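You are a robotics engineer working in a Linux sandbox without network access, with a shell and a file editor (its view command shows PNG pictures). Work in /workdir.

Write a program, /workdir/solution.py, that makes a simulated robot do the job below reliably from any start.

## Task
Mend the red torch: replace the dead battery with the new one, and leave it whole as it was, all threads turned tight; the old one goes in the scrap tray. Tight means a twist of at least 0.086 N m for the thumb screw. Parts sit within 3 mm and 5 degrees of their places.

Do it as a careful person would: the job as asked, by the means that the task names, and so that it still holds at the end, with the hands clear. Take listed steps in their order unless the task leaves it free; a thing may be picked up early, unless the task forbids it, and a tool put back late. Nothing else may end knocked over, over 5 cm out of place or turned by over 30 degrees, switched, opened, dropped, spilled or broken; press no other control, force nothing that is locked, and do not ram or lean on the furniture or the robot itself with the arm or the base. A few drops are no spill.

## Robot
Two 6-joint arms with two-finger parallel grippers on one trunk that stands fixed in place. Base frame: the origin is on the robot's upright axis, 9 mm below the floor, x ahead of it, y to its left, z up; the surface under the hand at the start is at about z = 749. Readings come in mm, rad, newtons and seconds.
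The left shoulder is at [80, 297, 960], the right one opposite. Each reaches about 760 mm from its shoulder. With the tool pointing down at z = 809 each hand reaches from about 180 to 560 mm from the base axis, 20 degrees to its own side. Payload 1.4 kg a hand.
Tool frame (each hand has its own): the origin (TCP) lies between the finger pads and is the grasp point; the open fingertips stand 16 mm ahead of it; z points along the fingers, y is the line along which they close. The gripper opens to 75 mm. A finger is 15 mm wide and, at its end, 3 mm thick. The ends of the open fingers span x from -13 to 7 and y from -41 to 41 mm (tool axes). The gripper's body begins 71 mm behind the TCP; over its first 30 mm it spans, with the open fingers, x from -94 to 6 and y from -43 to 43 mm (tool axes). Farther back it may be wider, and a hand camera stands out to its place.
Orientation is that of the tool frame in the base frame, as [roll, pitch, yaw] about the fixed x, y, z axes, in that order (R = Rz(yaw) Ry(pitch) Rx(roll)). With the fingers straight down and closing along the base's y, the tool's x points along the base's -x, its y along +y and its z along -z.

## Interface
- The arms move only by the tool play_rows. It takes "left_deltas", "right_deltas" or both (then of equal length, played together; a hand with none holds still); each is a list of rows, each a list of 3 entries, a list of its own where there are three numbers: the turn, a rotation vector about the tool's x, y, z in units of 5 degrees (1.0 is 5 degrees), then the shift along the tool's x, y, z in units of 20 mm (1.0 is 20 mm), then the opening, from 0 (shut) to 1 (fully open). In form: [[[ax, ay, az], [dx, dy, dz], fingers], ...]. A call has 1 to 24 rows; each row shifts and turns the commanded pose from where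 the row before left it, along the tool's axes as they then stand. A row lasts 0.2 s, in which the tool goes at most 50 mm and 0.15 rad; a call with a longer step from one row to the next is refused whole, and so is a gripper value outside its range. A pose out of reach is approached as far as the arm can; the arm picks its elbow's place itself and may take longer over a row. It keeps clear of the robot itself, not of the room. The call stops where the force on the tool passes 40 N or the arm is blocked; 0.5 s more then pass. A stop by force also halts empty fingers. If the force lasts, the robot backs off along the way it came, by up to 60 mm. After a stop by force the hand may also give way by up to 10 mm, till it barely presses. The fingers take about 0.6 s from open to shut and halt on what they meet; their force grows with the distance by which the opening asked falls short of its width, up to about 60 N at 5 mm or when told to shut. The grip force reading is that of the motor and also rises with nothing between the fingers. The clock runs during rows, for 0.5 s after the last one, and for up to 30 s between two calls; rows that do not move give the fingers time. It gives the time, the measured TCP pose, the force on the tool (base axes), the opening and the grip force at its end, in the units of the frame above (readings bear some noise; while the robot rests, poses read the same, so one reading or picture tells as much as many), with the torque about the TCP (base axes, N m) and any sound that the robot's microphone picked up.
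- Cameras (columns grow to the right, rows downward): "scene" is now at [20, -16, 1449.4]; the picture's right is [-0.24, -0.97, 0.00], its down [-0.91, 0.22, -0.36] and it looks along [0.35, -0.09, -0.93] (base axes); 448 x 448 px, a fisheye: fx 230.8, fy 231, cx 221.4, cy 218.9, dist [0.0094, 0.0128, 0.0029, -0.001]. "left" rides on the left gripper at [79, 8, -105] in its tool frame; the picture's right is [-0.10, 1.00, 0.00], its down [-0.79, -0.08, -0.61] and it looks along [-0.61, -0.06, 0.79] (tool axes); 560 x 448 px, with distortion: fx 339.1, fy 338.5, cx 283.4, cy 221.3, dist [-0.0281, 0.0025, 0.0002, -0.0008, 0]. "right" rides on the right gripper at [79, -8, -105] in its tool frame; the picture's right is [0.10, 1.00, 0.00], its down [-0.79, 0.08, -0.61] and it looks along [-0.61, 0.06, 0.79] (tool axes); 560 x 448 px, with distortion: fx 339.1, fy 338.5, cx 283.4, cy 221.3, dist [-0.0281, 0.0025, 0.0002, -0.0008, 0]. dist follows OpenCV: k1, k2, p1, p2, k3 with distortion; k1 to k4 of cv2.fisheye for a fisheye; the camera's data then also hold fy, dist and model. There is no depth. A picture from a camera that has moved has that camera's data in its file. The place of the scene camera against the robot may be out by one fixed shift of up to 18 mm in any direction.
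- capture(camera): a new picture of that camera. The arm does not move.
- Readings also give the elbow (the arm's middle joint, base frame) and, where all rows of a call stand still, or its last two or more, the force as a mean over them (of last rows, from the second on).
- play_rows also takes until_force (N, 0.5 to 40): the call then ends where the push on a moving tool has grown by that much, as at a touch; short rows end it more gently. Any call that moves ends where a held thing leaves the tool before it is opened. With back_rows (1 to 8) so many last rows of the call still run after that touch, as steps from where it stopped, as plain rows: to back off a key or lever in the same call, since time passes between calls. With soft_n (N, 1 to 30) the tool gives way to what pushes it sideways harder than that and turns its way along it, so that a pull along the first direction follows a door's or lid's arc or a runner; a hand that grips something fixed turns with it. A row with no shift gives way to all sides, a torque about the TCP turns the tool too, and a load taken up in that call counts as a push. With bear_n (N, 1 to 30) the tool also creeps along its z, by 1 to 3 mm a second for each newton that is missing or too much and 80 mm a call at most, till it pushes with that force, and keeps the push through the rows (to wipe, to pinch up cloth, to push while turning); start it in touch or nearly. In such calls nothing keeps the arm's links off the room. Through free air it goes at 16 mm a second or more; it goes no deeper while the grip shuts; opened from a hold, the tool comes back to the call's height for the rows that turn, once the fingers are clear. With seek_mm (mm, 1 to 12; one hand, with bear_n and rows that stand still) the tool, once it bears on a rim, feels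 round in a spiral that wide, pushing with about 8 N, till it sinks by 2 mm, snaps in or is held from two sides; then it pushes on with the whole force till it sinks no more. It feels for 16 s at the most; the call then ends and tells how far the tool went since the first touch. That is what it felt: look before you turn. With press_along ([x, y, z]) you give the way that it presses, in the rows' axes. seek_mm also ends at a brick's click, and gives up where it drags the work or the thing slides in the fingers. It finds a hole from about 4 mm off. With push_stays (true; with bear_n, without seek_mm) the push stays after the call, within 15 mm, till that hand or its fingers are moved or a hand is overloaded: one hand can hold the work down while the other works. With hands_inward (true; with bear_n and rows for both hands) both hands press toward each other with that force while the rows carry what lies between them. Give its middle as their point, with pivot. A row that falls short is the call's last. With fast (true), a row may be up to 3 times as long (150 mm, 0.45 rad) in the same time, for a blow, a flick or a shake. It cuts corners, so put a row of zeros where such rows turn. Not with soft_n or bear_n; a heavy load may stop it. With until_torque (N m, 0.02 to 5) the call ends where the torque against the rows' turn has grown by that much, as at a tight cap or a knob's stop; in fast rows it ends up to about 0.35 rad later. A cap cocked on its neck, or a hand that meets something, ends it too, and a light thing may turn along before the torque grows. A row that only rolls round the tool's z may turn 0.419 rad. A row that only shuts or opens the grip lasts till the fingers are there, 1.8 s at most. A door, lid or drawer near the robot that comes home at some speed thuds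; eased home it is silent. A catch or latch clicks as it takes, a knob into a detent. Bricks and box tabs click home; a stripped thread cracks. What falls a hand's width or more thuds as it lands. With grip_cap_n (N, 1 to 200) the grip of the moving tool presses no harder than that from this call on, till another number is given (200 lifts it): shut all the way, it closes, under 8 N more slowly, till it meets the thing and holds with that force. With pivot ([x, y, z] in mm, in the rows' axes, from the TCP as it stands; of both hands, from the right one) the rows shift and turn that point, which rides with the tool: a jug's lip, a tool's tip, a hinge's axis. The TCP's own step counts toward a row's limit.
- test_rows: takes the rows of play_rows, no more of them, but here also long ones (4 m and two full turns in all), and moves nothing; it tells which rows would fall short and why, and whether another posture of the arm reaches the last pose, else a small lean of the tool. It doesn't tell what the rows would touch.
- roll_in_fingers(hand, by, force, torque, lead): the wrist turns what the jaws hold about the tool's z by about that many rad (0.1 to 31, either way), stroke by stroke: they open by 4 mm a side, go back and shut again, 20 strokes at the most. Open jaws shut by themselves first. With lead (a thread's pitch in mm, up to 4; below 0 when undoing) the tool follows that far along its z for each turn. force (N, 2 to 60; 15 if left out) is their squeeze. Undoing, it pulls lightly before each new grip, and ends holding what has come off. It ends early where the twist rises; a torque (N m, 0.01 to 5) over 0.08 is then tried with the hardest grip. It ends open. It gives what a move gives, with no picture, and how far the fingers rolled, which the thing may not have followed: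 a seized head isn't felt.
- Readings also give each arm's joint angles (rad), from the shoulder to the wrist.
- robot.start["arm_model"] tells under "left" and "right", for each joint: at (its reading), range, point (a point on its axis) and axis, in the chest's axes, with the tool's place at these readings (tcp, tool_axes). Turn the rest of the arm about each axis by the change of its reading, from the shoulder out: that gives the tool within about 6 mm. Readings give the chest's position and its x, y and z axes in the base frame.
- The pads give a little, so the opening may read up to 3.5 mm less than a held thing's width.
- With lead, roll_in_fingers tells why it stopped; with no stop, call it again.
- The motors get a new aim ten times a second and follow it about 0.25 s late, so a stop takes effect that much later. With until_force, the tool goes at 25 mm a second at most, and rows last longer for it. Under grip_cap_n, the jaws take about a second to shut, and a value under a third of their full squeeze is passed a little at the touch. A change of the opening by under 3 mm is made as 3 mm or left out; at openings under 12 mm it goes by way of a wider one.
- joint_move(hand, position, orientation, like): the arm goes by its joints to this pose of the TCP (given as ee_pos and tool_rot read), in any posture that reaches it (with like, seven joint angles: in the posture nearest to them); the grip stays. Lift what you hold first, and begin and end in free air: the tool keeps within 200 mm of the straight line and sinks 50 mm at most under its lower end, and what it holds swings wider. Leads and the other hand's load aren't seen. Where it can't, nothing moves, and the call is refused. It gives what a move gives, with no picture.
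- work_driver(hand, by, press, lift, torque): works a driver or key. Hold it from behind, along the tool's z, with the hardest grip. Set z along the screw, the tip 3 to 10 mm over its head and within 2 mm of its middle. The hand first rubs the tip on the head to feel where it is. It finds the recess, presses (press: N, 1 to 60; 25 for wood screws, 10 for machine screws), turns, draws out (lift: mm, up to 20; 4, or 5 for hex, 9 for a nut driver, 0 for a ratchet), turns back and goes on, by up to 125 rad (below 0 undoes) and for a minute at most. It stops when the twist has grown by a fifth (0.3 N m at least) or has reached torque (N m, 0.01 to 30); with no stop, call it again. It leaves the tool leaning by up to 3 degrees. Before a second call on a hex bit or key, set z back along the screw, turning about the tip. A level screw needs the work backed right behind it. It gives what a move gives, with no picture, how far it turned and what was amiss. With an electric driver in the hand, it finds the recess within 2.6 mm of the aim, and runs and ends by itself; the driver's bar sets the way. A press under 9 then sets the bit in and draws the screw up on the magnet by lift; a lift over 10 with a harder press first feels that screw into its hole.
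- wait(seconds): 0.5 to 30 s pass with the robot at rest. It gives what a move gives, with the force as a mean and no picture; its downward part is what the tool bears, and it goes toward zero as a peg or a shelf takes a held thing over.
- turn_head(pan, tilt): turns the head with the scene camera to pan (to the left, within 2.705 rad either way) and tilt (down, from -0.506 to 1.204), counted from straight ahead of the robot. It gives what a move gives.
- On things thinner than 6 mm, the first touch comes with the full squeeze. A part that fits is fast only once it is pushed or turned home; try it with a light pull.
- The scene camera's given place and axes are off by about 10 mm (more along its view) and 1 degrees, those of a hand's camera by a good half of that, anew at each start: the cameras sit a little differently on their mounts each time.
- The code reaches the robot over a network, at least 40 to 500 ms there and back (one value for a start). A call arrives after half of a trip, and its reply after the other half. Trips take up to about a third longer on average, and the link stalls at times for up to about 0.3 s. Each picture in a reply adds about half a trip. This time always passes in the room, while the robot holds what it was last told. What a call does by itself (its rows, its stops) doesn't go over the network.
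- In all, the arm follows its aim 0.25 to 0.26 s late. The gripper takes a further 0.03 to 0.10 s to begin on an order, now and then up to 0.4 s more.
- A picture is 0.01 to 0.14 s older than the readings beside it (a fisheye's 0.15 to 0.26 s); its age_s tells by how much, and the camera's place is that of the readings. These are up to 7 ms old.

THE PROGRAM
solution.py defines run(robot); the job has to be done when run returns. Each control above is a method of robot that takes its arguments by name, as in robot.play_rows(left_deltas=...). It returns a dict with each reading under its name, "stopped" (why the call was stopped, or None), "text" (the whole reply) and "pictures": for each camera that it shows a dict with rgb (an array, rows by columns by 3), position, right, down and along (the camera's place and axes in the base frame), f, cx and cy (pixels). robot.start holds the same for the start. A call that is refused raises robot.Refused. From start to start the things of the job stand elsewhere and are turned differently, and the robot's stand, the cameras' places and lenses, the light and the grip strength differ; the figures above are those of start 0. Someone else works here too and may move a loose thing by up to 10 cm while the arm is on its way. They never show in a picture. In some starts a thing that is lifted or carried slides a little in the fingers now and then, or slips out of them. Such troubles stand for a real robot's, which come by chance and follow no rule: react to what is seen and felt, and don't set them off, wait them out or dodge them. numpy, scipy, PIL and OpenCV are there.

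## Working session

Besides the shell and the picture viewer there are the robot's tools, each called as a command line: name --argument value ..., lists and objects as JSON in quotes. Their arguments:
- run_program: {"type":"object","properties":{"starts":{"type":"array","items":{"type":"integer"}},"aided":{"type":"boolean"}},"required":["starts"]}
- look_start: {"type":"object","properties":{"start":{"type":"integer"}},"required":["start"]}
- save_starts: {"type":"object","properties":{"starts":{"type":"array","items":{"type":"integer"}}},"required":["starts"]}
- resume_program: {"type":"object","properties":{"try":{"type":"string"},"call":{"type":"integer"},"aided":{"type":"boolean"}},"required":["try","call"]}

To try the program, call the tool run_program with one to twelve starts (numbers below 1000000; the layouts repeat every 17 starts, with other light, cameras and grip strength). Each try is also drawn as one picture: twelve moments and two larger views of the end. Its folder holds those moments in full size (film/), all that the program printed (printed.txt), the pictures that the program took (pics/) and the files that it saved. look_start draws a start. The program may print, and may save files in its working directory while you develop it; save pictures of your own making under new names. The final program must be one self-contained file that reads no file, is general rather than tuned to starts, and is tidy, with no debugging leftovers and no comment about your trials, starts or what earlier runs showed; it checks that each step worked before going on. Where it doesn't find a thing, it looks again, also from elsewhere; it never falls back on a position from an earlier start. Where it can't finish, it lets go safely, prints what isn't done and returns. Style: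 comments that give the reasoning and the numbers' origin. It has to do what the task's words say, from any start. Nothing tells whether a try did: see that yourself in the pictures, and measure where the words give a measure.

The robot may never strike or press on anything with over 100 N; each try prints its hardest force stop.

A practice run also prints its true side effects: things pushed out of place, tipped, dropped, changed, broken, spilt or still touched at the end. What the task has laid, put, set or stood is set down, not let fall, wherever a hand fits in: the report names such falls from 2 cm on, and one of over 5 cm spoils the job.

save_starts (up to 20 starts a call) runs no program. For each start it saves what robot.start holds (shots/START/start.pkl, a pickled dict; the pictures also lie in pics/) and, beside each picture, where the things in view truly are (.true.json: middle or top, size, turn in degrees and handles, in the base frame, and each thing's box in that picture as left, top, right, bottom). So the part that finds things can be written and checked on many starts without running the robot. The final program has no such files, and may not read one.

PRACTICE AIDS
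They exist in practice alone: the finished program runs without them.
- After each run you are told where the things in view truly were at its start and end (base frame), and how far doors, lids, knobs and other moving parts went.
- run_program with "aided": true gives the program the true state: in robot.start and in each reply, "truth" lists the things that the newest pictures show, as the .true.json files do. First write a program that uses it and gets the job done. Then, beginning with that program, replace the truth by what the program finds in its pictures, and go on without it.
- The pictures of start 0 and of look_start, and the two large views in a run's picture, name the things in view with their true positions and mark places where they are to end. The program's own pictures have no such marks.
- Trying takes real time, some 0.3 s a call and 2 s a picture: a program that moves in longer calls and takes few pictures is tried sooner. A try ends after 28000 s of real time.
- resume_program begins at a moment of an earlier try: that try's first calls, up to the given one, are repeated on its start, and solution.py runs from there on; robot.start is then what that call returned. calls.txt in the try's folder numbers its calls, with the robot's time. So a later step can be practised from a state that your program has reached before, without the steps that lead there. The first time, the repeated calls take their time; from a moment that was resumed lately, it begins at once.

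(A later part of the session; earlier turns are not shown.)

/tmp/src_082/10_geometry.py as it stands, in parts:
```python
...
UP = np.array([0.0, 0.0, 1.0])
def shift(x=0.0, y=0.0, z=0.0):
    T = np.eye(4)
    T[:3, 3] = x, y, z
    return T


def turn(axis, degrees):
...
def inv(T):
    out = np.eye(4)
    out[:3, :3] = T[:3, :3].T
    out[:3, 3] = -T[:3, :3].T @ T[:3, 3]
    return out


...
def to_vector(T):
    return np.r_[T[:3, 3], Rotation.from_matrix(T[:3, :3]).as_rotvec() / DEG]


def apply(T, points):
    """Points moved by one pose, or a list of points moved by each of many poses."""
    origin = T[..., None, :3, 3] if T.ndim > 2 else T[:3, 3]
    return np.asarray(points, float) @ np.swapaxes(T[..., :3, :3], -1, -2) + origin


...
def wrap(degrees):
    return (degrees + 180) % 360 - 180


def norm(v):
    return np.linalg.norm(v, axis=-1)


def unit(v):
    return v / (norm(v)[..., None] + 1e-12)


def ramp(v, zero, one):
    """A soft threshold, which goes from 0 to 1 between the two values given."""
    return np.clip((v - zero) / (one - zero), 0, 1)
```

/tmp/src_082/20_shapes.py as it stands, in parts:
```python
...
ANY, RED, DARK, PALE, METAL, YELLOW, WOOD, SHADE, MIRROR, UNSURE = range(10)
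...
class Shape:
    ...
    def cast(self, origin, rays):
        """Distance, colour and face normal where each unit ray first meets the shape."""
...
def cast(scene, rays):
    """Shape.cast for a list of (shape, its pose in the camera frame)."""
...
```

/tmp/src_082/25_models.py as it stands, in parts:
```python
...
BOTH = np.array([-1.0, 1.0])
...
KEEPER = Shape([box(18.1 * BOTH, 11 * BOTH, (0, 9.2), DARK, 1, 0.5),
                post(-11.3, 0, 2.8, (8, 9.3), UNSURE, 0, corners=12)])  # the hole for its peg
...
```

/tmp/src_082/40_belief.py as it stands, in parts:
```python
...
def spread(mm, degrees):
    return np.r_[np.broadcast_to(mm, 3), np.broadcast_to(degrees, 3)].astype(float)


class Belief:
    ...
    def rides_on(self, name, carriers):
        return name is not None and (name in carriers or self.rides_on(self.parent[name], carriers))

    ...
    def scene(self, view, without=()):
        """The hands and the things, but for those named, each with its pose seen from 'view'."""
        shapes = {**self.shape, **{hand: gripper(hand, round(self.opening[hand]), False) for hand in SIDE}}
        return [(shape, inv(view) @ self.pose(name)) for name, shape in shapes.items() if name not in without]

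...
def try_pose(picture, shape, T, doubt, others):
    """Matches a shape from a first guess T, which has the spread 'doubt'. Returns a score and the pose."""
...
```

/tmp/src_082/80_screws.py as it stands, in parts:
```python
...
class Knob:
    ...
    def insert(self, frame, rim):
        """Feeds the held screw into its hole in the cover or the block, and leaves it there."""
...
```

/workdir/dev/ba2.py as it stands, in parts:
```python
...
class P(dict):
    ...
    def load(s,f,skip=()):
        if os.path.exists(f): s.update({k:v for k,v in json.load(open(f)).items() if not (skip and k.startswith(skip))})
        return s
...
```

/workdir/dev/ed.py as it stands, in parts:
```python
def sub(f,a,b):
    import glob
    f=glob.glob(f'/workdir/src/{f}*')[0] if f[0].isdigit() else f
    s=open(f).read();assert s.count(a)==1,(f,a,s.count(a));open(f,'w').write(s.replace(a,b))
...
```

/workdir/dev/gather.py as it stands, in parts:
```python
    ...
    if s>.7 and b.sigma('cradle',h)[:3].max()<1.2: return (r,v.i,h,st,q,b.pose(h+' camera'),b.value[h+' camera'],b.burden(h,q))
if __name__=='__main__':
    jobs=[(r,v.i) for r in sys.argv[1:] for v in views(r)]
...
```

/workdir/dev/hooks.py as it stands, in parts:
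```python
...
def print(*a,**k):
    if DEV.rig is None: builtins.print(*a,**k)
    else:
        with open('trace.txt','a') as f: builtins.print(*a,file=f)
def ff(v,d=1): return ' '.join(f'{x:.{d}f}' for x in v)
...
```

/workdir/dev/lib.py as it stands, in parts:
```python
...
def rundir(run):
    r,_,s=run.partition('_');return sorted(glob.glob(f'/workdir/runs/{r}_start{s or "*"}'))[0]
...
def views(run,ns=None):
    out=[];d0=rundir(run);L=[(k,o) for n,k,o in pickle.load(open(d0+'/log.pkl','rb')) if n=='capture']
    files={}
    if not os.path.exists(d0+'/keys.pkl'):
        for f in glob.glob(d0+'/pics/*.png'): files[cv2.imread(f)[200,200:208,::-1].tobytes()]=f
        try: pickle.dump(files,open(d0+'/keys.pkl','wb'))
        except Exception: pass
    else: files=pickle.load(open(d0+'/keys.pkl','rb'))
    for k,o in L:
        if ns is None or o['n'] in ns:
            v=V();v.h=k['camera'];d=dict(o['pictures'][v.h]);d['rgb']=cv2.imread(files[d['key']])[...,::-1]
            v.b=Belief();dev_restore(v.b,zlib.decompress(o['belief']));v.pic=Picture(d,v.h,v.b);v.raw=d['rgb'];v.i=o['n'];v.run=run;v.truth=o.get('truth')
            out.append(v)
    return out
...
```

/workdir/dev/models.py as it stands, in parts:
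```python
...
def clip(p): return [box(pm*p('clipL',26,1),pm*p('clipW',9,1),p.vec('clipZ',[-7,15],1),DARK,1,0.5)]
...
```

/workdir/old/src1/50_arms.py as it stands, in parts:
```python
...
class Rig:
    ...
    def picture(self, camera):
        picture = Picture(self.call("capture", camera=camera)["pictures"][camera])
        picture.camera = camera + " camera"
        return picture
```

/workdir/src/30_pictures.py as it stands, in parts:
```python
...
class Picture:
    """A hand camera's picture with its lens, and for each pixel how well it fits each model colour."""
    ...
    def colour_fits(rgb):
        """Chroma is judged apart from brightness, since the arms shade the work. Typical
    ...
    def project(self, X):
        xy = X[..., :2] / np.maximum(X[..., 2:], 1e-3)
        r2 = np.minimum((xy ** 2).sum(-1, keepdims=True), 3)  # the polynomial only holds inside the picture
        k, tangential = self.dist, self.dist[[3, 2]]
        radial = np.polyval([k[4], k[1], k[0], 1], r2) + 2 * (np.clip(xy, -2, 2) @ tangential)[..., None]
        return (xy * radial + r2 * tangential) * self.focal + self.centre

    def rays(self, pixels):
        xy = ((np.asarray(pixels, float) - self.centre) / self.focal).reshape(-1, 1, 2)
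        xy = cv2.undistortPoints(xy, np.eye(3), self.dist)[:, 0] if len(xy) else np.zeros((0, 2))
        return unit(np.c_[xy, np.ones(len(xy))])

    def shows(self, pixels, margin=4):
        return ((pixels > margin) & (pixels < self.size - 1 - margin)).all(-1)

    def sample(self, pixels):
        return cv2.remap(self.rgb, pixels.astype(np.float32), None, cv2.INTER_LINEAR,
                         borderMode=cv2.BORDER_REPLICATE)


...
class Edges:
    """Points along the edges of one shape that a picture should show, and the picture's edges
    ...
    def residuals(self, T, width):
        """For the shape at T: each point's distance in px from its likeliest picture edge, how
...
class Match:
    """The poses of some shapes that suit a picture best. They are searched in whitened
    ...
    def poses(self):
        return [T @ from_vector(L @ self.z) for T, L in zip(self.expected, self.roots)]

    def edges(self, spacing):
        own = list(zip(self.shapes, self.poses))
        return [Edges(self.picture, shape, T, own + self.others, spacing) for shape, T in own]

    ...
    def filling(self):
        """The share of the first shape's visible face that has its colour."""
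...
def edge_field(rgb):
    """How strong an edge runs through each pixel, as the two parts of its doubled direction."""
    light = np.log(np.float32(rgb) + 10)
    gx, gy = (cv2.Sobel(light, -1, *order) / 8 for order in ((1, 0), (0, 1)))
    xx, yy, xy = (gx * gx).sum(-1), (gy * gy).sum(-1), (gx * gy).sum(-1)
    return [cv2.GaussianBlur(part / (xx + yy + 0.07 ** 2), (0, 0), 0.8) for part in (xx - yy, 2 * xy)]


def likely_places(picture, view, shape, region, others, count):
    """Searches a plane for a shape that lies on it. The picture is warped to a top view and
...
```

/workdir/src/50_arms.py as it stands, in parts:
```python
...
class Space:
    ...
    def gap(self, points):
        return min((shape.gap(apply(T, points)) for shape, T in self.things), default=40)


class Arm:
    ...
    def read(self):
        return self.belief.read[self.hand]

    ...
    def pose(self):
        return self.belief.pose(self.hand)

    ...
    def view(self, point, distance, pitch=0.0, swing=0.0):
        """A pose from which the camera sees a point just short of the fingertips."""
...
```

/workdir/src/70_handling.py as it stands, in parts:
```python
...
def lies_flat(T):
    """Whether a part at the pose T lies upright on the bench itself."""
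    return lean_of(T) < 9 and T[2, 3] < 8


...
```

```bash
cd /workdir && ls -d runs/08[0-8]* | tr '\n' ' '; sed -n 1,40p dev/dry.py | cut -c1-220
```

```text
runs/080_start415 runs/081_start510 runs/081_start511 runs/081_start512 runs/081_start513 runs/081_start514 runs/081_start515 runs/081_start516 runs/081_start517 runs/081_start518 runs/081_start519 runs/081_start520 runs/081_start521 runs/082_start522 runs/082_start523 runs/082_start524 runs/082_start525 runs/082_start526 runs/082_start529 runs/082_start531 runs/082_start534 runs/082_start536 runs/082_start539 runs/082_start541 runs/082_start542 runs/083_start522 runs/084_start522 runs/085_start522 runs/086_start600 runs/086_start601 runs/086_start602 runs/086_start603 runs/086_start604 runs/086_start605 runs/086_start606 runs/086_start607 runs/086_start608 runs/086_start609 runs/086_start610 runs/086_start611 runs/087_start609 runs/088_start612 runs/088_start613 runs/088_start614 runs/088_start615 runs/088_start616 runs/088_start621 runs/088_start624 runs/088_start625 runs/088_start626 runs/088_start627 runs/088_start628 runs/088_start643 """kinematic dry run of the whole job: python3 dev/dry.py [shift seed] [starts]"""
exec(open('/workdir/dev/lib.py').read())
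SEED=int(sys.argv[1]);starts=[int(a) for a in sys.argv[2:]] or [0,170,1,2,3,4,5,6,176,7,8,9,179,213,10,180,11,12,13,14,184,15,16,220]
class G: pass
def dev_say(*a):
    if a[0]=='hold': G.hold.append(round(a[1]))
    if os.environ.get('V'): builtins.print(*a,flush=True)
def dev_true(*a): pass
def check(arm):
    b=arm.belief;T=arm.pose;H=hand_points(arm.hand,round(arm.opening));X=apply(T,H);L=apply(T,b.skin(arm.held,arm.hand)) if arm.held else X[:0];A=np.vstack([X,L])
    for k,v in (('leaf',arm.rig.bench.from_leaflets(A).min()),('wall',370-A[:,0].max()),('room',arm.room(T)),('links',arm.apart(T,arm.rig.other(arm).pose,False)),('apart',norm((T-arm.rig.other(arm).pose)[:3,3])-300),('bo
        if G.step==1 and k in('room','wall'): continue
        if k=='apart':
            if v>0 or 'travel' not in [f.name for f in traceback.extract_stack()]: continue
            o=arm.rig.other(arm);v=norm(X[:,None]-apply(o.pose,hand_points(o.hand,round(o.opening)))).min()
        if v<G.worst.get(k,(1e9,))[0]: G.worst[k]=(v,G.step,arm.hand[0]+'/'+[f.name for f in traceback.extract_stack() if f.name not in('check','drive','<lambda>','move','press','settle')][-1][:8])
    if os.environ.get('W')==str(G.step)+arm.hand[0] and 'travel' in [f.name for f in traceback.extract_stack()]:
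        o=arm.rig.other(arm);builtins.print(ff(T[:3,3],0),'z',ff(T[:3,2],1),'wrist',ff(apply(T,WRIST),0),'other',ff(o.pose[:3,3],0),ff(apply(o.pose,WRIST),0),'d',round(norm(X[:,None]-apply(o.pose,hand_points(o.hand,round
    if os.environ.get('B'):
        for n,sh in b.shape.items():
            if not b.rides_on(n,[arm.hand]) and (g:=sh.gap(apply(inv(b.pose(n)),X[H[:,2]<-10])))<3: builtins.print(G.step,arm.hand,n,round(g,1),ff(T[:3,3],0),ff(b.pose(n)[:3,3],0))
        if G.step>1 and arm.room(T)<-14: builtins.print(G.step,arm.hand,'room',ff(T[:3,3],0),'q',ff(arm.joints(T)[0],0),round(arm.joints(T)[1]),ff(apply(b.value['cradle']@T,HAND_BALLS[:,:3])[:,0]-HAND_BALLS[:,3],0))
def drive(self,points,**o):
    for T,push,jaws in points:
        q=self.aim(T,-self.belief.load[self.hand]*UP)
        if jaws is not None: self.jaws=jaws
        for P in line(self.read,forward(self.hand,q)[0],25,8):
            self.belief.read[self.hand]=self.command=P
            if not self.held: self.belief.opening[self.hand]=self.jaws
            check(self)
    self.intent=points[-1][:2]
Arm.drive=drive;Arm.relax=lambda s:None
def grip(self,jaws,force=None): self.jaws=jaws;self.belief.opening[self.hand]=jaws or G.w
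Arm.grip=grip;Arm.twist=0.2;Rig.heard=lambda *a:True
Arm.follow=lambda self,poses,jaws=None:self.drive([(T,0*UP,jaws) for T in poses])
_th=take_hold
def take_hold(move,name,squeeze=None): G.w=move.part.width;_th(move,name,squeeze)
fetch.__defaults__=(None,1,take_hold)
see=lambda *a:None;watch=see;sits=lambda arm,name,*a:arm.belief.put(name,PARTS[name].seat,SEATED,arm.belief.parent[name]) or True
```

```bash
cd /workdir && cat src/85_opening.py | sed -n 1,60p; cat src/90_job.py; cat dev/x_one.py | tail -30 | cut -c1-200
```

```text
# ---------------------------------------------------------------------------------------------
# Taking the torch apart
# ---------------------------------------------------------------------------------------------

def check_drawn(arm, start, height):
    """Checks that the held part is that high over its seat. If the torch has come along, it is set down again."""
    name = arm.held
    if drawn_out(arm) < height:
        arm.press(start, 0 * UP, 4)
        let_go(arm, "body", SEATED)
        arm.belief.put(name, PARTS[name].seat, SEATED, "body")
        raise Trouble(f"the {name} sticks")
    if name != "keeper":  # it is black, and so is the battery under it
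        watch(arm)


def draw(arm, height):
    start = arm.intent[0]
    arm.press(raised(start, height), 0 * UP, 4)
    check_drawn(arm, start, 8)


def unseat_cover(move, name):
    """Lifting the cover prises the clip off the body's half of the handle; it stays on the cover's."""
    take_hold(move, name)
    move.arm.belief.loosen("clip", spread(1.5, 1.5))
    draw(move.arm, 45)


def unseat_lamp(move, name):
    take_hold(move, name)
    draw(move.arm, 25)


def unseat_keeper(move, name):
    """The keeper's peg holds more than the torch weighs, so it is rocked off like a tooth while
    the fingertips press on the battery."""
    arm, belief = move.arm, move.arm.belief
    T = raised(belief.pose(name) @ move.grasp, -2.5)
    arm.grip(27)
    arm.press(T, -8 * UP)
    take_hold(move, name, 60)
    pivot = belief.pose("body") @ PARTS[name].seat
    arm.rig.sounds.clear()
    for angle in (5, 9, -6, 14, -9):
        arm.press(pivot @ turn("y", -angle) @ inv(pivot) @ T, -8 * UP)
        if arm.rig.heard("pop"):
            break
    arm.press(T, 0 * UP)
    draw(arm, 25)


class Helper:
    """A hand that presses the torch into its cradle with shut fingertips while the other hand
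    works on a part. It takes one of the spots (in the torch's frame, the best first)."""

    def __init__(self, worker, name, spots, force):
        self.arm = arm = worker.rig.other(worker)
        self.push = -force * UP
        belief, space, points = arm.belief, Space(arm.rig, []), hand_points(arm.hand, 0)
# ---------------------------------------------------------------------------------------------
# The job
# ---------------------------------------------------------------------------------------------

def prepare(rig):
    belief = rig.belief
    if "body" not in belief.shape:
        find_torch(rig)
    survey(rig)
    if belief.sigma("block", "cradle")[:2].max() > 1:  # no picture has shown its edges
        find(rig, "block", BLOCK, belief.pose("block"))
    # Both are sought first on the lens's side of the cradle; the block takes up the other side.
    for name, shape, around in (("tray", TRAY, shift(190, -60, 0)), ("new battery", BATTERY, shift(170, 60, 0))):
        if name not in belief.shape:
            find(rig, name, shape, around)


STEPS = [
    ("find the torch, the tray and the new battery", prepare),
    *((f"take the {name} out", remove_screw, name) for name in SCREWS),
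    ("lift the cover off", put_aside, "cover", unseat_cover),
    ("take the side lamp out", put_aside, "lamp", unseat_lamp),
    ("take the battery's keeper off", put_aside, "keeper", unseat_keeper),
    ("put the dead battery in the scrap tray", scrap, "dead battery"),
    ("fit the new battery", fit_battery, "new battery"),
    ("snap the keeper on", fit_keeper, "keeper"),
    ("put the side lamp back", lay_in, "lamp", unseat_lamp, PEG),
    ("put the cover back", lay_in, "cover", unseat_cover, 13),
    ("snap the handle's clip on", fit_clip, "clip"),
    *((f"put the {name} back", fit_screw, name) for name in SCREWS),
    *((f"tighten the {name}", tighten_screw, name) for name in SCREWS),
    ("leave the torch in its cradle as it lay", reseat_torch, 1.5),
]


def withdraw(rig):
    free_hands(rig)
    if "body" in rig.belief.shape:
        for arm in rig.arms:
            rest(arm)


def attempt(rig, what, step, *arguments, remedy=recover):
    """Tries a step up to eight times. A fit that breaks down on a poor picture counts as a failed try."""
    for tries in range(8):
        try:
            if tries:
                remedy(rig)
            step(rig, *arguments)
            return True
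        except (Trouble, ValueError, cv2.error) as trouble:
            print(f"Trying to {what}: {trouble}.")
            dev_trouble(trouble, tries)  #DEV
    return False


def work(rig, steps):
    """Does the steps in their order. Returns those that are left undone."""
    for k, step in enumerate(steps):
        if not attempt(rig, *step):
            return [what for what, *_ in steps[k:]]
        dev_step(step[0])  #DEV
    return []


def run(robot):
    rig = Rig(robot)
    undone = work(rig, STEPS)
    if not attempt(rig, "take the hands away", withdraw, remedy=free_hands):
        undone.append("take the hands away")
    print(f"Not done: {'; '.join(undone)}." if undone else "The torch is mended.")
def main(rig,b,L,R):
    if DEV.n: attempt(rig,'recover',recover,remedy=free_hands)
    work(rig,STEPS[DEV.step:DEV.step+1]);L.look();dev_true('battery','keeper','lamp','cover','body')
```

```bash
cd /workdir && cat > dev/spotbench.py <<'E'
"""features of true and false finds of parts that lie on the bench"""
import sys;sys.path.insert(0,'/workdir/dev')
from lib import *
import multiprocessing,random
def feats(pic,shape,T,others,doubt=spread([4,4,2],[1,1,5])):
    m=Match(pic,[shape],[T],np.diag(doubt),others)
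    if m.count<8: return None
    P=m.poses[0];whole=len(Edges(pic,shape,P,[(shape,P)]))
    shown=pic.shows(pic.project(apply(P,shape.skin))).mean()*m.count/(whole+1)
    e=m.found[0]
    if not len(e): return None
    miss,trust,_=e.residuals(P,2.0)
    cut=not pic.shows(pic.project(apply(P,shape.points))).all()
    return dict(share=m.share,fill=m.filling(),shown=shown,n=m.count,trust=e.weight@trust/e.weight.sum(),P=P,cut=cut,w=e.weight,t=trust,miss=miss)
def one(run):
    random.seed(1);out=[]
    L=[o['n'] for n,k,o in pickle.load(open(rundir(run)+'/log.pkl','rb')) if n=='capture']
    ns=[n for n in L if n<26]+random.sample([n for n in L if 170<n<420],22)
    cnt={}
    vs=views(run,ns);random.shuffle(vs)
    for v in vs:
        b=v.b;view=b.pose(v.pic.camera)
        for name in ('keeper','lamp','new battery','dead battery','cover','tray'):
            if b.parent.get(name)!='cradle' or not lies_flat(b.pose(name)) or cnt.get(name,0)>=(4 if name in('keeper','lamp') else 2): continue
            shape=b.shape[name];others=b.scene(view,[o for o in b.shape if b.rides_on(o,[name])])
            f=feats(v.pic,shape,inv(view)@b.pose(name),others)
            if not f or f['shown']<0.3: continue
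            cnt[name]=cnt.get(name,0)+1
            out.append((run,v.i,name,1,f))
            allo=b.scene(view);region=b.pose(name)[:2,3:]+200*BOTH
            for T in likely_places(v.pic,inv(view),shape,region,allo,4):
                f=feats(v.pic,shape,inv(view)@T,allo)
                if f and norm((view@f['P']-b.pose(name))[:3,3])>30: f['at']=to_vector(view@f['P']);out.append((run,v.i,name,0,f))
    return out
if __name__=='__main__':
    runs=[d.split('/')[-1].replace('start','') for d in sorted(glob.glob('/workdir/runs/08[268]_*')) if '615' not in d]
    with multiprocessing.Pool(2) as p: R=sum(p.map(one,runs,1),[])
    pickle.dump(R,open('/tmp/spotbench.pkl','wb'));print(len(R))
E
time OMP_NUM_THREADS=1 timeout 570 python3 dev/spotbench.py
```

```text
2116
real	4m0.433s
user	7m45.826s
sys	0m4.670s
```

```bash
cd /workdir && cat > /tmp/k2.py <<'E'
import sys;sys.path.insert(0,'/workdir/dev')
from lib import *
R=pickle.load(open('/tmp/spotbench.pkl','rb'))
def old(f): return f['share']*ramp(f['fill'],.45,.8)*ramp(f['shown'],.1,.6)
def graded(f,top): return float(f['w']@((np.abs(f['miss'])<1.2)*ramp(f['t'],0.05,top))/f['w'].sum())*ramp(f['fill'],.45,.8)*ramp(f['shown'],.1,.6)
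for name in ('keeper','lamp','new battery','dead battery','cover','tray'):
    P=[f for r,i,n,t,f in R if n==name and t and f['shown']>.6 and f['share']>.3];N=[f for r,i,n,t,f in R if n==name and not t]
    print(name,len(P),len(N))
    for lab,fn in (('old',old),('g.4',lambda f:graded(f,.4)),('g.6',lambda f:graded(f,.6)),('g.8',lambda f:graded(f,.8))):
        print('  ',lab,'pos',np.round(np.percentile([fn(f) for f in P],[0,2,5,10,25,50]),2),'neg',np.round(np.sort([fn(f) for f in N])[::-1][:8],2))
E
python3 /tmp/k2.py
```

```text
keeper 73 343
   old pos [0.78 0.79 0.81 0.82 0.93 0.98] neg [0.68 0.66 0.65 0.65 0.64 0.62 0.62 0.62]
   g.4 pos [0.77 0.78 0.8  0.82 0.91 0.97] neg [0.62 0.6  0.59 0.59 0.59 0.58 0.58 0.56]
   g.6 pos [0.77 0.78 0.8  0.81 0.9  0.97] neg [0.61 0.6  0.58 0.57 0.57 0.53 0.53 0.52]
   g.8 pos [0.75 0.77 0.78 0.81 0.89 0.95] neg [0.59 0.59 0.57 0.56 0.56 0.51 0.5  0.49]
lamp 73 414
   old pos [0.13 0.38 0.61 0.7  0.8  0.92] neg [0.96 0.73 0.63 0.56 0.56 0.52 0.52 0.49]
   g.4 pos [0.12 0.37 0.57 0.68 0.78 0.9 ] neg [0.93 0.67 0.6  0.54 0.52 0.5  0.49 0.49]
   g.6 pos [0.12 0.36 0.55 0.66 0.77 0.88] neg [0.91 0.63 0.57 0.54 0.49 0.49 0.48 0.45]
   g.8 pos [0.12 0.35 0.53 0.62 0.73 0.86] neg [0.87 0.6  0.55 0.53 0.49 0.47 0.46 0.4 ]
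new battery 49 235
   old pos [0.44 0.62 0.67 0.76 0.9  0.95] neg [0.62 0.46 0.4  0.26 0.17 0.17 0.16 0.15]
   g.4 pos [0.38 0.61 0.65 0.72 0.84 0.92] neg [0.6  0.41 0.37 0.24 0.16 0.16 0.14 0.13]
   g.6 pos [0.35 0.58 0.61 0.7  0.79 0.88] neg [0.58 0.39 0.35 0.23 0.16 0.16 0.13 0.12]
   g.8 pos [0.33 0.54 0.57 0.66 0.73 0.85] neg [0.55 0.37 0.33 0.22 0.15 0.14 0.12 0.11]
dead battery 24 227
   old pos [0.86 0.88 0.9  0.91 0.92 0.94] neg [0.71 0.63 0.57 0.52 0.51 0.49 0.49 0.47]
   g.4 pos [0.86 0.87 0.89 0.9  0.9  0.93] neg [0.7  0.63 0.53 0.49 0.47 0.45 0.44 0.43]
   g.6 pos [0.86 0.86 0.87 0.88 0.89 0.92] neg [0.69 0.63 0.48 0.47 0.44 0.41 0.41 0.4 ]
   g.8 pos [0.84 0.84 0.84 0.85 0.87 0.9 ] neg [0.66 0.62 0.47 0.46 0.39 0.39 0.39 0.37]
cover 41 171
   old pos [0.61 0.64 0.67 0.68 0.73 0.77] neg [0.07 0.07 0.06 0.05 0.05 0.05 0.02 0.02]
   g.4 pos [0.6  0.64 0.67 0.68 0.72 0.76] neg [0.07 0.07 0.06 0.05 0.05 0.05 0.02 0.01]
   g.6 pos [0.58 0.64 0.66 0.67 0.71 0.75] neg [0.07 0.06 0.05 0.05 0.05 0.05 0.02 0.01]
   g.8 pos [0.56 0.62 0.64 0.66 0.7  0.73] neg [0.07 0.06 0.05 0.05 0.05 0.04 0.02 0.01]
tray 22 280
   old pos [0.74 0.76 0.8  0.8  0.82 0.87] neg [0.59 0.57 0.57 0.55 0.54 0.53 0.47 0.46]
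   g.4 pos [0.69 0.72 0.75 0.78 0.8  0.85] neg [0.52 0.52 0.51 0.5  0.47 0.47 0.46 0.45]
   g.6 pos [0.63 0.66 0.69 0.74 0.77 0.83] neg [0.5  0.49 0.48 0.47 0.45 0.45 0.44 0.43]
   g.8 pos [0.57 0.6  0.64 0.69 0.72 0.8 ] neg [0.49 0.48 0.46 0.45 0.44 0.43 0.42 0.41]
```

```bash
cd /workdir && cat > /tmp/k3.py <<'E'
import sys;sys.path.insert(0,'/workdir/dev')
from lib import *
R=pickle.load(open('/tmp/spotbench.pkl','rb'))
def old(f): return f['share']*ramp(f['fill'],.45,.8)*ramp(f['shown'],.1,.6)
def tile(r,i,name,f,lab):
    v=views(r,[i])[0];shape=v.b.shape[name];im=cv2.resize(np.ascontiguousarray(v.raw[...,::-1]),None,fx=2,fy=2)
    px=v.pic.project(apply(f['P'],shape.points))*2+.5
    for a,b in shape.edges[:,:2][shape.edges[:,4]==0]: 
        for p in np.linspace(px[a],px[b],8): cv2.circle(im,tuple(p.astype(int)),1,(0,255,0),-1)
    c=px.mean(0);s=max(np.ptp(px,axis=0).max()*1.1,120)
    M=np.array([[120/s,0,120-c[0]*120/s],[0,120/s,120-c[1]*120/s]]);t=cv2.warpAffine(im,M,(240,240))
    cv2.putText(t,f"{lab} {r} {i} {old(f):.2f}",(2,12),0,.42,(0,255,255));cv2.putText(t,f"sh{f['share']:.2f} f{f['fill']:.2f} v{f['shown']:.2f}",(2,232),0,.42,(0,255,255));return t
rows=[]
for name in ('keeper','lamp','dead battery'):
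    N=sorted([(r,i,n,f) for r,i,n,t,f in R if n==name and not t],key=lambda a:-old(a[3]))[:8]
    rows.append(np.hstack([tile(*a,'N') for a in N]))
for name in ('lamp','new battery'):
    N=sorted([(r,i,n,f) for r,i,n,t,f in R if n==name and t and f['shown']>.6],key=lambda a:old(a[3]))[:8]
    rows.append(np.hstack([tile(*a,'P') for a in N]))
cv2.imwrite('/tmp/negs.png',np.vstack(rows))
E
python3 /tmp/k3.py
```

```text
(no output)
```

View /tmp/negs.png

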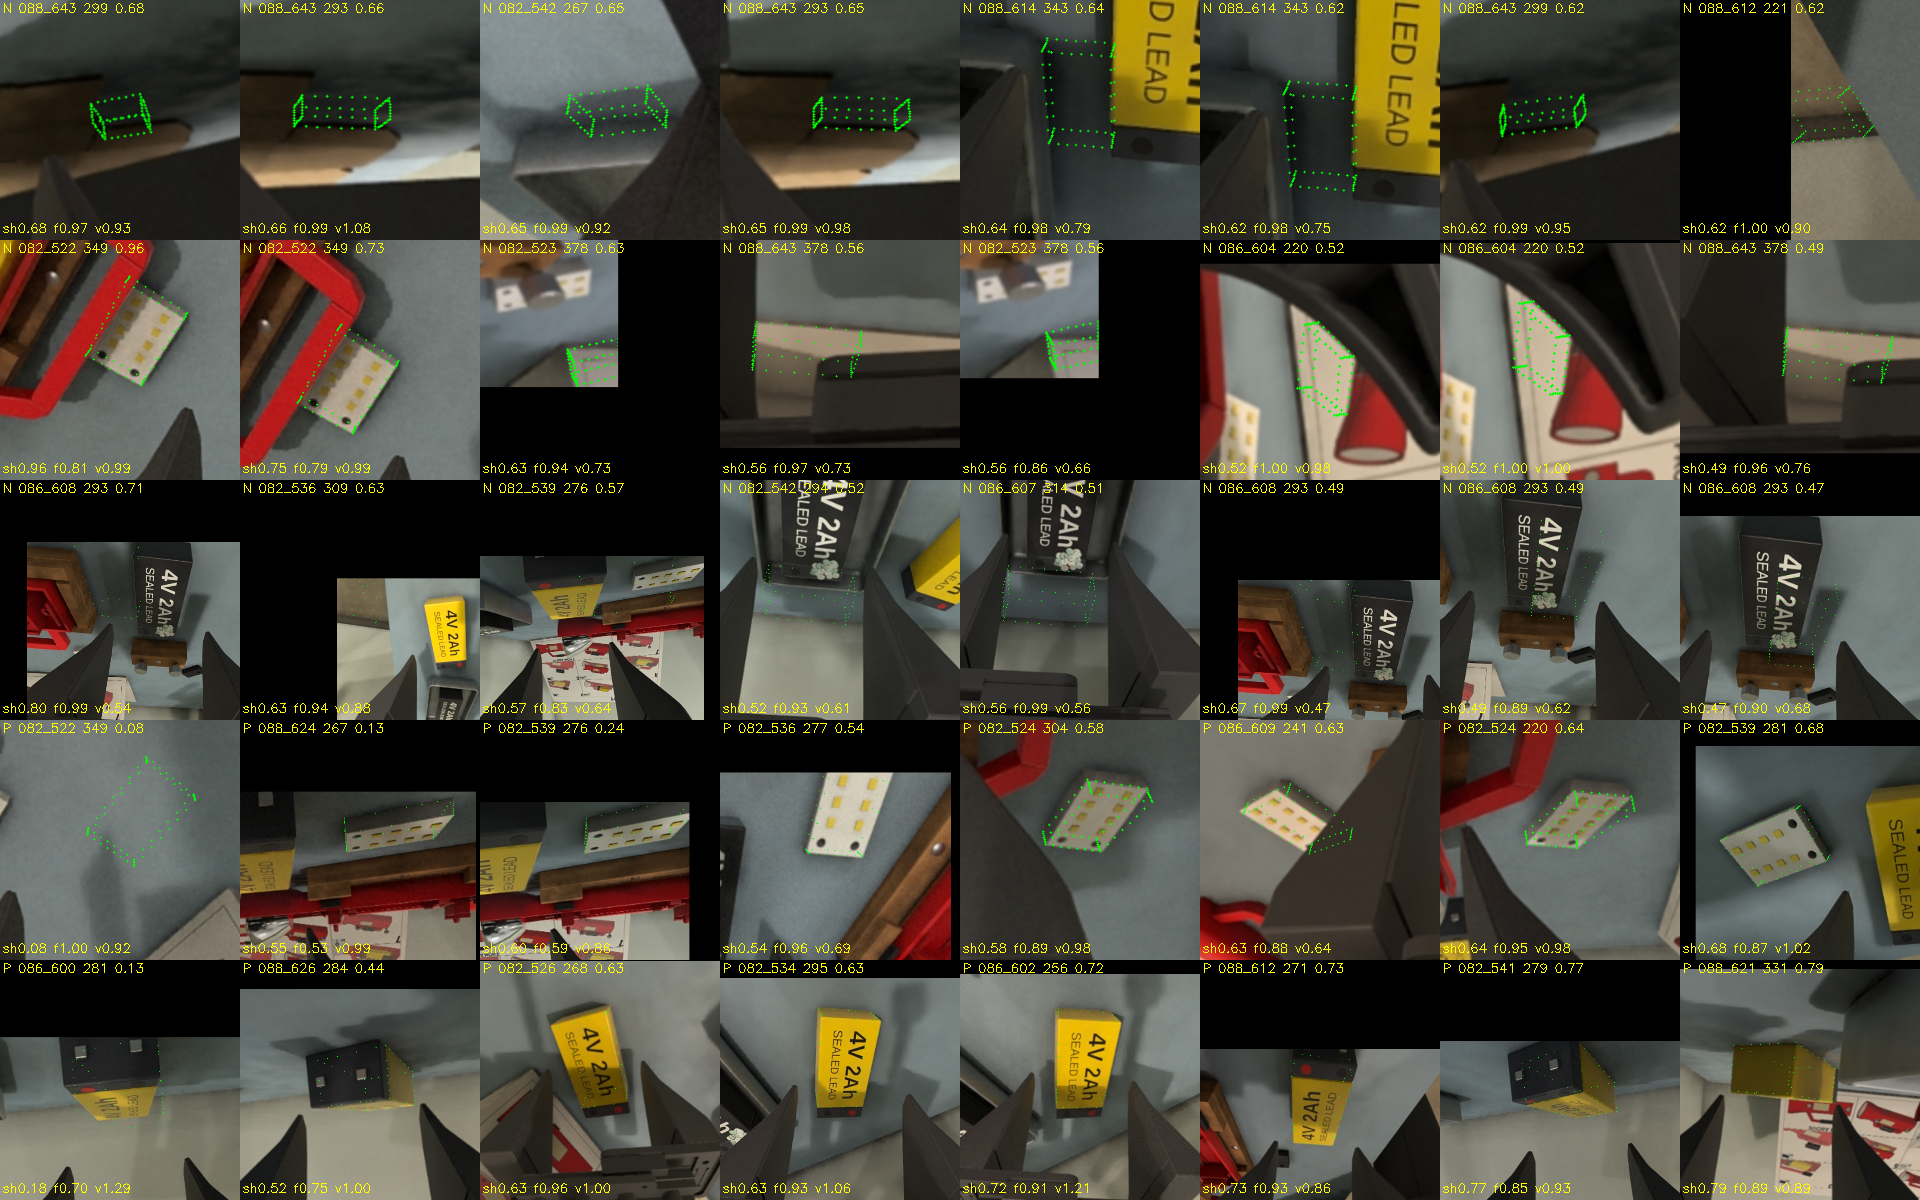

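```bash
cd /workdir && cat > /tmp/k4.py <<'E'
import sys;sys.path.insert(0,'/workdir/dev')
from lib import *
R=pickle.load(open('/tmp/spotbench.pkl','rb'))
def old(f): return f['share']*ramp(f['fill'],.45,.8)*ramp(f['shown'],.1,.6)
S=[(r,i,n,t,f) for r,i,n,t,f in R if n in('keeper','dead battery') and old(f)>.4]
out=[]
for run in sorted({s[0] for s in S}):
    V_={v.i:v for v in views(run,{s[1] for s in S if s[0]==run})}
    for r,i,n,t,f in S:
        if r!=run: continue
        v=V_[i];b=v.b;pic=v.pic;view=b.pose(pic.camera);shape=b.shape[n];others=b.scene(view,[n] if t else [])
        px=np.array(list(itertools.product(range(2,560,3),range(2,448,3))));rays=pic.rays(px)
        d=cast([(shape,f['P'])],rays)[0];do=cast(others,rays)[0]
        L=pic.rgb[px[:,1],px[:,0]].sum(-1)+15
        w=rays@view[:3,:3].T;s=-view[2,3]/w[:,2];G=view[:3,3]+w*s[:,None];c=(view@f['P'])[:3,3]
        free=np.isinf(do)&np.isinf(d)&(s>0)
        ins=np.median(L[d<do]);out.append((n,t,old(f),ins/np.median(L[free&(norm(G-c)<160)]),ins/np.median(L[free&(norm(G-c)<norm(shape.points).max()+15)]),ins/np.median(L),ins,r,i))
pickle.dump(out,open('/tmp/k4.pkl','wb'))
for n in ('keeper','dead battery'):
    for k,lab in ((3,'bench'),(4,'round'),(5,'all'),(6,'abs')):
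        print(n,lab,'pos',np.round(np.nanpercentile([o[k] for o in out if o[0]==n and o[1]],[0,25,50,75,90,98,100]),2),'neg',np.round(np.nanpercentile([o[k] for o in out if o[0]==n and not o[1]],[0,2,10,25,50,75]),2))
E
time OMP_NUM_THREADS=1 python3 /tmp/k4.py 2>&1 | grep -v Warn
```

```text
keeper bench pos [0.19 0.32 0.36 0.38 0.43 0.49 0.52] neg [0.26 0.29 0.35 0.47 0.52 0.72]
keeper round pos [0.19 0.33 0.37 0.39 0.4  0.45 0.45] neg [0.31 0.31 0.47 0.56 0.69 0.88]
keeper all pos [0.27 0.38 0.46 0.54 0.61 0.79 0.9 ] neg [0.34 0.35 0.42 0.53 0.72 0.91]
keeper abs pos [ 65.5   87.03 113.9  133.4  149.31 175.85 196.1 ] neg [ 76.93  81.45  92.26 117.51 178.62 214.8 ]
dead battery bench pos [0.27 0.35 0.38 0.45 0.53 0.74 0.8 ] neg [0.46 0.46 0.48 0.63 0.7  0.84]
dead battery round pos [0.29 0.38 0.45 0.58 0.75 1.04 1.28] neg [0.51 0.51 0.63 0.75 0.85 0.97]
dead battery all pos [0.31 0.48 0.54 0.63 0.74 0.93 0.94] neg [0.65 0.68 0.75 0.86 0.93 1.02]
dead battery abs pos [ 70.6  116.17 130.01 148.19 185.64 227.23 255.89] neg [171.62 171.81 180.74 194.89 247.1  261.54]
real	0m15.385s
user	0m14.999s
sys	0m0.340s
```

```bash
cd /workdir && cp -r src /tmp/src_088 && cat > /tmp/k5.py <<'E'
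import sys;sys.path.insert(0,'/workdir/dev')
from lib import *
vs=views('088_615',range(299,368))
T0=shift(-60,71)@turn('z',45)
for v in vs:
    b=v.b;view=b.pose(v.pic.camera);others=b.scene(view,['keeper'])
    s0,P=try_pose(v.pic,KEEPER,inv(view)@T0,spread([4,4,2],[1,1,5]),others)
    region=np.array([[-117.],[92]])+160*BOTH
    pl=likely_places(v.pic,inv(view),KEEPER,region,others,12)
    ms=[try_pose(v.pic,KEEPER,inv(view)@T,spread([4,4,2],[1,1,5]),others) for T in pl]
    near=[(k,ff(to_vector(T)[[0,1,5]],0),round(m[0],2)) for k,(T,m) in enumerate(zip(pl,ms)) if norm((T-T0)[:3,3])<15]
    print(v.i,v.h[0],'true',round(s0,2),ff(to_vector(view@P)[[0,1,5]],0),'false',round(max([m[0] for T,m in zip(pl,ms) if norm((T-T0)[:3,3])>15]),2),near)
E
OMP_NUM_THREADS=1 python3 /tmp/k5.py
```

```text
300 l true 0.28 -61 70 47 false 0.41 []
302 l true 0.43 -62 73 46 false 0.53 []
305 r true 0.0 -60 71 45 false 0.33 []
308 l true 0.25 -61 70 46 false 0.44 []
311 r true 0.26 -60 72 45 false 0.23 []
314 l true 1.0 -60 71 46 false 0.55 [(6, '-67 76 -146', np.float64(0.52)), (7, '-67 76 34', np.float64(0.54)), (11, '-51 76 -34', np.float64(0.75))]
317 r true 0.0 -60 71 45 false 0.56 []
320 l true 0.91 -62 71 46 false 0.62 []
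323 r true 0.0 -60 71 45 false 0.23 []
326 l true 0.79 -60 71 47 false 0.55 []
328 l true 0.0 -60 71 45 false 0.32 []
330 l true 0.28 -60 71 47 false 0.37 []
333 r true 0.0 -60 71 45 false 0.21 []
336 l true 0.68 -60 71 46 false 0.34 []
339 r true 0.27 -58 70 46 false 0.32 []
342 l true 0.53 -58 75 46 false 0.45 [(8, '-49 78 135', np.float64(0.38)), (9, '-49 78 -45', np.float64(0.46))]
345 r true 0.0 -60 71 45 false 0.23 []
348 l true 0.91 -59 70 47 false 0.42 [(9, '-59 84 0', np.float64(0.3))]
351 r true 0.0 -60 71 45 false 0.38 []
354 l true 0.0 -60 71 45 false 0.0 []
357 r true 0.0 -60 71 45 false 0.02 []
360 l true 0.26 -60 70 45 false 0.4 []
365 r true 0.68 -58 70 46 false 0.55 [(0, '-55 58 0', np.float64(0.53)), (1, '-55 58 180', np.float64(0.55)), (6, '-67 58 0', np.float64(0.44)), (7, '-67 58 180', np.float64(0.51))]
367 r true 0.0 -60 71 45 false 0.45 []
```

```bash
cd /workdir && cat > dev/propbench.py <<'E'
"""how often the search proposes the true place of a partly hidden part"""
import sys;sys.path.insert(0,'/workdir/dev')
from lib import *
import multiprocessing,random,copy
def lp(picture, view, shape, region, others, count, dark=None, reg=None, fill=0.3, behind=40):
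    (x0, x1), (y0, y1) = region
    radius = norm(shape.points[:, :2]).max()
    step = np.clip(radius / 16, 2, 4)
    u = step * np.arange(-int(radius / step) - 5, int(radius / step) + 6)
    grid = np.stack(np.meshgrid(u, u, [-1e4]), -1).reshape(-1, 3)
    distance, colour, _ = (a.reshape(len(u), len(u), -1)[..., 0] for a in shape.cast(1e4 * UP, unit(grid)))
    inside = np.isfinite(distance)
    around = cv2.dilate(np.uint8(inside), np.ones((9, 9))) - inside
    main = np.bincount(colour[inside]).argmax()
    height = 1e4 - np.median(distance[inside & (cv2.dilate(around, np.ones((3, 3))) > 0)])
    ground = np.stack(np.meshgrid(np.arange(x0, x1, step), np.arange(y0, y1, step), [height]), -1)[:, :, 0]
    X = apply(view, ground)
    pixels = picture.project(X)
    seen = picture.shows(pixels) & (X[..., 2] > 20)
    seen[seen] = cast(others, unit(X[seen]))[0] > norm(X[seen]) + behind
    top = picture.sample(pixels)
    F=Picture.colour_fits(top)
    if dark and seen.any():
        light=top.sum(-1)+15;F[DARK]*=ramp(light/np.median(light[seen]),*dark)
    fits = np.where(seen, F, np.float32(fill))
    field = [part * cv2.erode(np.uint8(seen), np.ones((3, 3))) for part in edge_field(top)]
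    def turned(mask, yaw):
        return cv2.warpAffine(np.float32(mask), cv2.getRotationMatrix2D((len(u) // 2,) * 2, -yaw, 1), mask.shape)
    def compared(image, kernel):
        return cv2.filter2D(image, -1, kernel, borderType=cv2.BORDER_CONSTANT)
    yaws = np.linspace(0, 360, 4 * int(radius / step / 1.5 + 1), endpoint=False)
    scores = np.zeros((len(yaws),) + seen.shape, np.float32)
    for k, yaw in enumerate(yaws):
        for c in np.unique(colour[inside]):
            kernel = (colour == c) / inside.sum() - (c == main) * around / around.sum() / 2
            scores[k] += compared(fits[c], turned(kernel, yaw))
        outline = edge_field(100 * turned(inside, yaw)[..., None].repeat(3, -1) + 50)
        scores[k] += sum(map(compared, field, outline)) / np.hypot(*outline).sum()
        if reg: scores[k]/=reg+(1-reg)*compared(np.float32(seen),turned(inside/inside.sum(),yaw))
    places = []
    for _ in range(count):
        k, row, column = np.unravel_index(scores.argmax(), scores.shape)
        places.append(shift(*ground[row, column, :2]) @ turn("z", yaws[k]))
        similar = np.abs(wrap(yaws - yaws[k])) < 35
        scores[similar] -= 9 * (norm(ground - ground[row, column]) < radius / 2)
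    return places
VAR=eval(os.environ.get('VAR','[{},dict(dark=(.9,.5)),dict(dark=(.9,.5),reg=.4,fill=0),dict(dark=(.9,.5),reg=.7),dict(dark=(.75,.4),reg=.4,fill=0)]'))
def paste(v,name,T):
    b=v.b;view=b.pose(v.pic.camera);shape=b.shape[name];P=inv(view)@T;pic=copy.copy(v.pic)
    c=np.clip(pic.project(apply(P,shape.points)),0,pic.size-1);lo=c.min(0).astype(int);hi=c.max(0).astype(int)+1
    px=np.array(list(itertools.product(range(lo[0],hi[0]),range(lo[1],hi[1]))));rays=pic.rays(px)
    d,col,nn=cast([(shape,P)],rays);m=d<cast(b.scene(view,[name]),rays)[0]
    if m.sum()<30: return None
    base=np.median(pic.rgb[px[m,1],px[m,0]],axis=0).mean();up=(nn@view[:3,:3].T)[:,2]
    val=base*np.select([col==DARK,col==PALE,col==SHADE],[.4,1.7,.3],.35)*(0.7+.3*up)
    A=np.zeros(pic.rgb.shape[:2],np.float32);C=np.zeros_like(A);A[px[m,1],px[m,0]]=1;C[px[m,1],px[m,0]]=val[m]
    A,C=(cv2.GaussianBlur(a,(0,0),1.0)[...,None] for a in (A,C))
    pic.rgb=np.float32(pic.rgb*(1-A)+C);pic.fits=pic.colour_fits(pic.rgb);return pic
def judge(pic,b,name,T):
    view=b.pose(pic.camera);shape=b.shape[name];others=b.scene(view,[o for o in b.shape if b.rides_on(o,[name])]);D=spread([4,4,2],[1,1,5])
    s0,P=try_pose(pic,shape,inv(view)@T,D,others)
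    if s0<.6: return None
    res=[]
    for kw in VAR:
        pl=lp(pic,inv(view),shape,T[:2,3:]+160*BOTH+[[31],[17]],others,6,**kw)
        ms=[try_pose(pic,shape,inv(view)@Q,D,others) for Q in pl if norm((Q-T)[:3,3])<30]
        res.append(any(s>s0-.08 and norm((Q-P)[:3,3])<5 for s,Q in ms))
    return res
def one(job):
    run,items=job;out=[];rng=np.random.default_rng(1)
    V_={v.i:v for v in views(run,{i for i,*_ in items})}
    for i,name,T in items:
        v=V_[i];view=v.b.pose(v.pic.camera)
        if isinstance(T,str):
            for _ in range(30):
                T=shift(rng.uniform(-110,110),rng.uniform(50,85))@turn('z',rng.uniform(0,360))
                if min(sh.gap(apply(inv(v.b.pose(n))@T,v.b.shape[name].skin)) for n,sh in v.b.shape.items() if n!=name)>2 and (pic:=paste(v,name,T)) and (r:=judge(pic,v.b,name,T)): out.append(('syn '+name,r));break
        elif r:=judge(v.pic,v.b,name,T if run=='088_615' else view@T): out.append((name if run!='088_615' else '615',r))
    return out
if __name__=='__main__':
    R=pickle.load(open('/tmp/spotbench.pkl','rb'));jobs={};random.seed(0)
    for r,i,n,t,f in R:
        if t and (f['shown']<.8 and n!='cover' and random.random()<.6 or random.random()<.12): jobs.setdefault(r,[]).append((i,n,f['P']))
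        if t and n in('keeper','lamp') and random.random()<.35: jobs.setdefault(r,[]).append((i,n,'syn'))
    jobs['088_615']=[(i,'keeper',shift(-60,71)@turn('z',46)) for i in (314,320,326,336,348,365)]
    with multiprocessing.Pool(2) as p: O=sum(p.map(one,list(jobs.items()),1),[])
    for n in sorted({o[0] for o in O}): a=np.array([o[1] for o in O if o[0]==n]);print(n,len(a),a.sum(0))
E
time OMP_NUM_THREADS=1 timeout 570 python3 dev/propbench.py
```

```text
615 5 [0 2 3 3 4]
cover 5 [5 5 5 5 5]
dead battery 11 [2 2 2 2 2]
keeper 19 [18 17 17 17 17]
lamp 27 [20 20 24 22 24]
new battery 17 [14 14 15 14 15]
syn keeper 18 [ 6 10 10 13 13]
syn lamp 30 [24 24 26 26 26]
tray 26 [7 7 8 8 8]
real	3m40.293s
user	7m5.037s
sys	0m1.242s
```

```bash
cd /workdir && python3 - <<'E'
s=open('dev/propbench.py').read()
s=s.replace("others,6,**kw)","others,16,**{k:x for k,x in kw.items() if k!='D'});D=spread([4,4,2],[1,1,kw.get('D',5)])")
s=s.replace("ms=[try_pose(pic,shape,inv(view)@Q,D,others) for Q in pl if norm((Q-T)[:3,3])<30]\n        res.append(any(s>s0-.08 and norm((Q-P)[:3,3])<5 for s,Q in ms))",
"ms=((k,*try_pose(pic,shape,inv(view)@Q,D,others)) for k,Q in enumerate(pl) if norm((Q-T)[:3,3])<30)\n        res.append(next((k for k,s,Q in ms if s>s0-.08 and norm((Q-P)[:3,3])<5),99))")
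s=s.replace("print(n,len(a),a.sum(0))","print(n,len(a),*[(a<k).sum(0) for k in (6,10,16)])")
s=s.replace("if t and (f['shown']<.8 and n!='cover'","if t and n in ('keeper','lamp','new battery') and (f['shown']<.8 and n!='cover'").replace("random.random()<.35","random.random()<(.8 if n=='keeper' else .3)")
open('dev/propbench.py','w').write(s)
E
time VAR='[{},dict(dark=(.75,.4),reg=.4,fill=0),dict(dark=(.75,.4),reg=.4,fill=0,D=8),dict(dark=(.75,.4),reg=.7,D=8),dict(dark=(.75,.4),D=8),dict(dark=(.7,.3),reg=.25,fill=0,D=8)]' OMP_NUM_THREADS=1 timeout 570 python3 dev/propbench.py
```

```text
615 5 [0 4 4 4 4 4] [0 4 4 4 4 4] [0 4 4 4 4 4]
keeper 18 [16 16 16 16 16 16] [16 16 16 16 16 16] [17 16 16 16 16 16]
lamp 24 [15 20 21 19 16 22] [16 20 21 21 17 22] [16 20 21 21 17 22]
new battery 19 [17 17 17 17 17 16] [17 17 17 17 17 16] [18 18 17 17 17 17]
syn keeper 35 [12 24 24 26 23 29] [13 29 29 31 25 30] [18 29 30 31 27 35]
syn lamp 22 [11 16 16 15 11 20] [14 19 19 19 14 20] [16 19 19 19 16 20]
real	2m36.246s
user	5m4.206s
sys	0m1.157s
```

```bash
cd /workdir && ls dev; cat dev/ed.py; PYTHONPATH=. python3 - <<'E'
from dev.ed import *
sub('30','''    top = picture.sample(pixels)
    fits = np.where(seen, Picture.colour_fits(top), np.float32(0.3))
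''','''    top = picture.sample(pixels)
    fits, light = Picture.colour_fits(top) * seen, top.sum(-1) + 15
    # A black part has about a third of the bench's brightness, a shadow seldom under half.
    fits[DARK] *= ramp(light / np.median(light[seen] if seen.any() else light), 0.7, 0.3)
''')
sub('30','''        scores[k] += sum(map(compared, field, outline)) / np.hypot(*outline).sum()
''','''        scores[k] += sum(map(compared, field, outline)) / np.hypot(*outline).sum()
        # A place that is partly hidden is judged mainly by what shows of it.
        scores[k] /= 0.25 + 0.75 * compared(np.float32(seen), turned(inside / inside.sum(), yaw))
''')
E
grep -ac " spot " runs/0[5-8]*/trace.txt | awk -F: '$2>4' | sed 's/runs.//;s/.trace.txt//' | tr '\n' ' '
```

```text
G.pkl
ba.py
ba2.py
build.py
cal.py
cal2.py
cal3.py
clip.py
cmdchk.py
creep.py
det.py
dry.py
ed.py
ends.py
f0.py
fallen.py
fit_block.py
fit_grip.py
fit_holes.py
fit_in.py
fit_torch.py
fit_tray.py
gather.py
grid.py
grip.json
hand.py
hand2.py
hooks.py
in.json
ins.py
kin0.py
kin1.py
kin2.py
lag.py
lib.py
lib0.py
lib1.py
lint.py
list.py
loose.py
m.png
m2.png
m_left0.png
m_left1.png
m_right0.png
m_right1.png
m_scene0.png
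m_scene1.png
models.py
mont.py
msg.py
ortho.py
ov0.py
park.py
pics.py
propbench.py
q.py
reach.py
replay.py
scr.py
sits.py
sm.sh
sounds.py
spotbench.py
stiff.py
t.py
t.sh
torch.json
tr.sh
tw.py
txt.py
votes.pkl
x.py
x0.py
x_all.py
x_cal.py
x_drag.py
x_one.py
x_open.py
def sub(f,a,b):
    import glob
    f=glob.glob(f'/workdir/src/{f}*')[0] if f[0].isdigit() else f
    s=open(f).read();assert s.count(a)==1,(f,a,s.count(a));open(f,'w').write(s.replace(a,b))
def func(f,name,new):
    """replace a def (top level or method) by new text"""
    import glob,ast
    f=glob.glob(f'/workdir/src/{f}*')[0];s=open(f).read();L=s.split('\n')
    n=[n for n in ast.walk(ast.parse(s)) if isinstance(n,(ast.FunctionDef,ast.ClassDef)) and n.name==name];assert len(n)==1,(name,len(n));n=n[0]
    a=min([n.lineno]+[d.lineno for d in n.decorator_list])
    L[a-1:n.end_lineno]=new.strip('\n').split('\n') if new else []
    import re
    open(f,'w').write(re.sub(r'\n{4,}','\n\n\n','\n'.join(L)))
057_start8:6 063_start14:12 064_start104:49 064_start107:118 064_start110:5 070_start0:14 070_start184:6 070_start8:7 070_start9:7 073_start313:6 082_start523:12 082_start539:6 082_start542:6 086_start606:5 086_start609:50 088_start615:48 
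```

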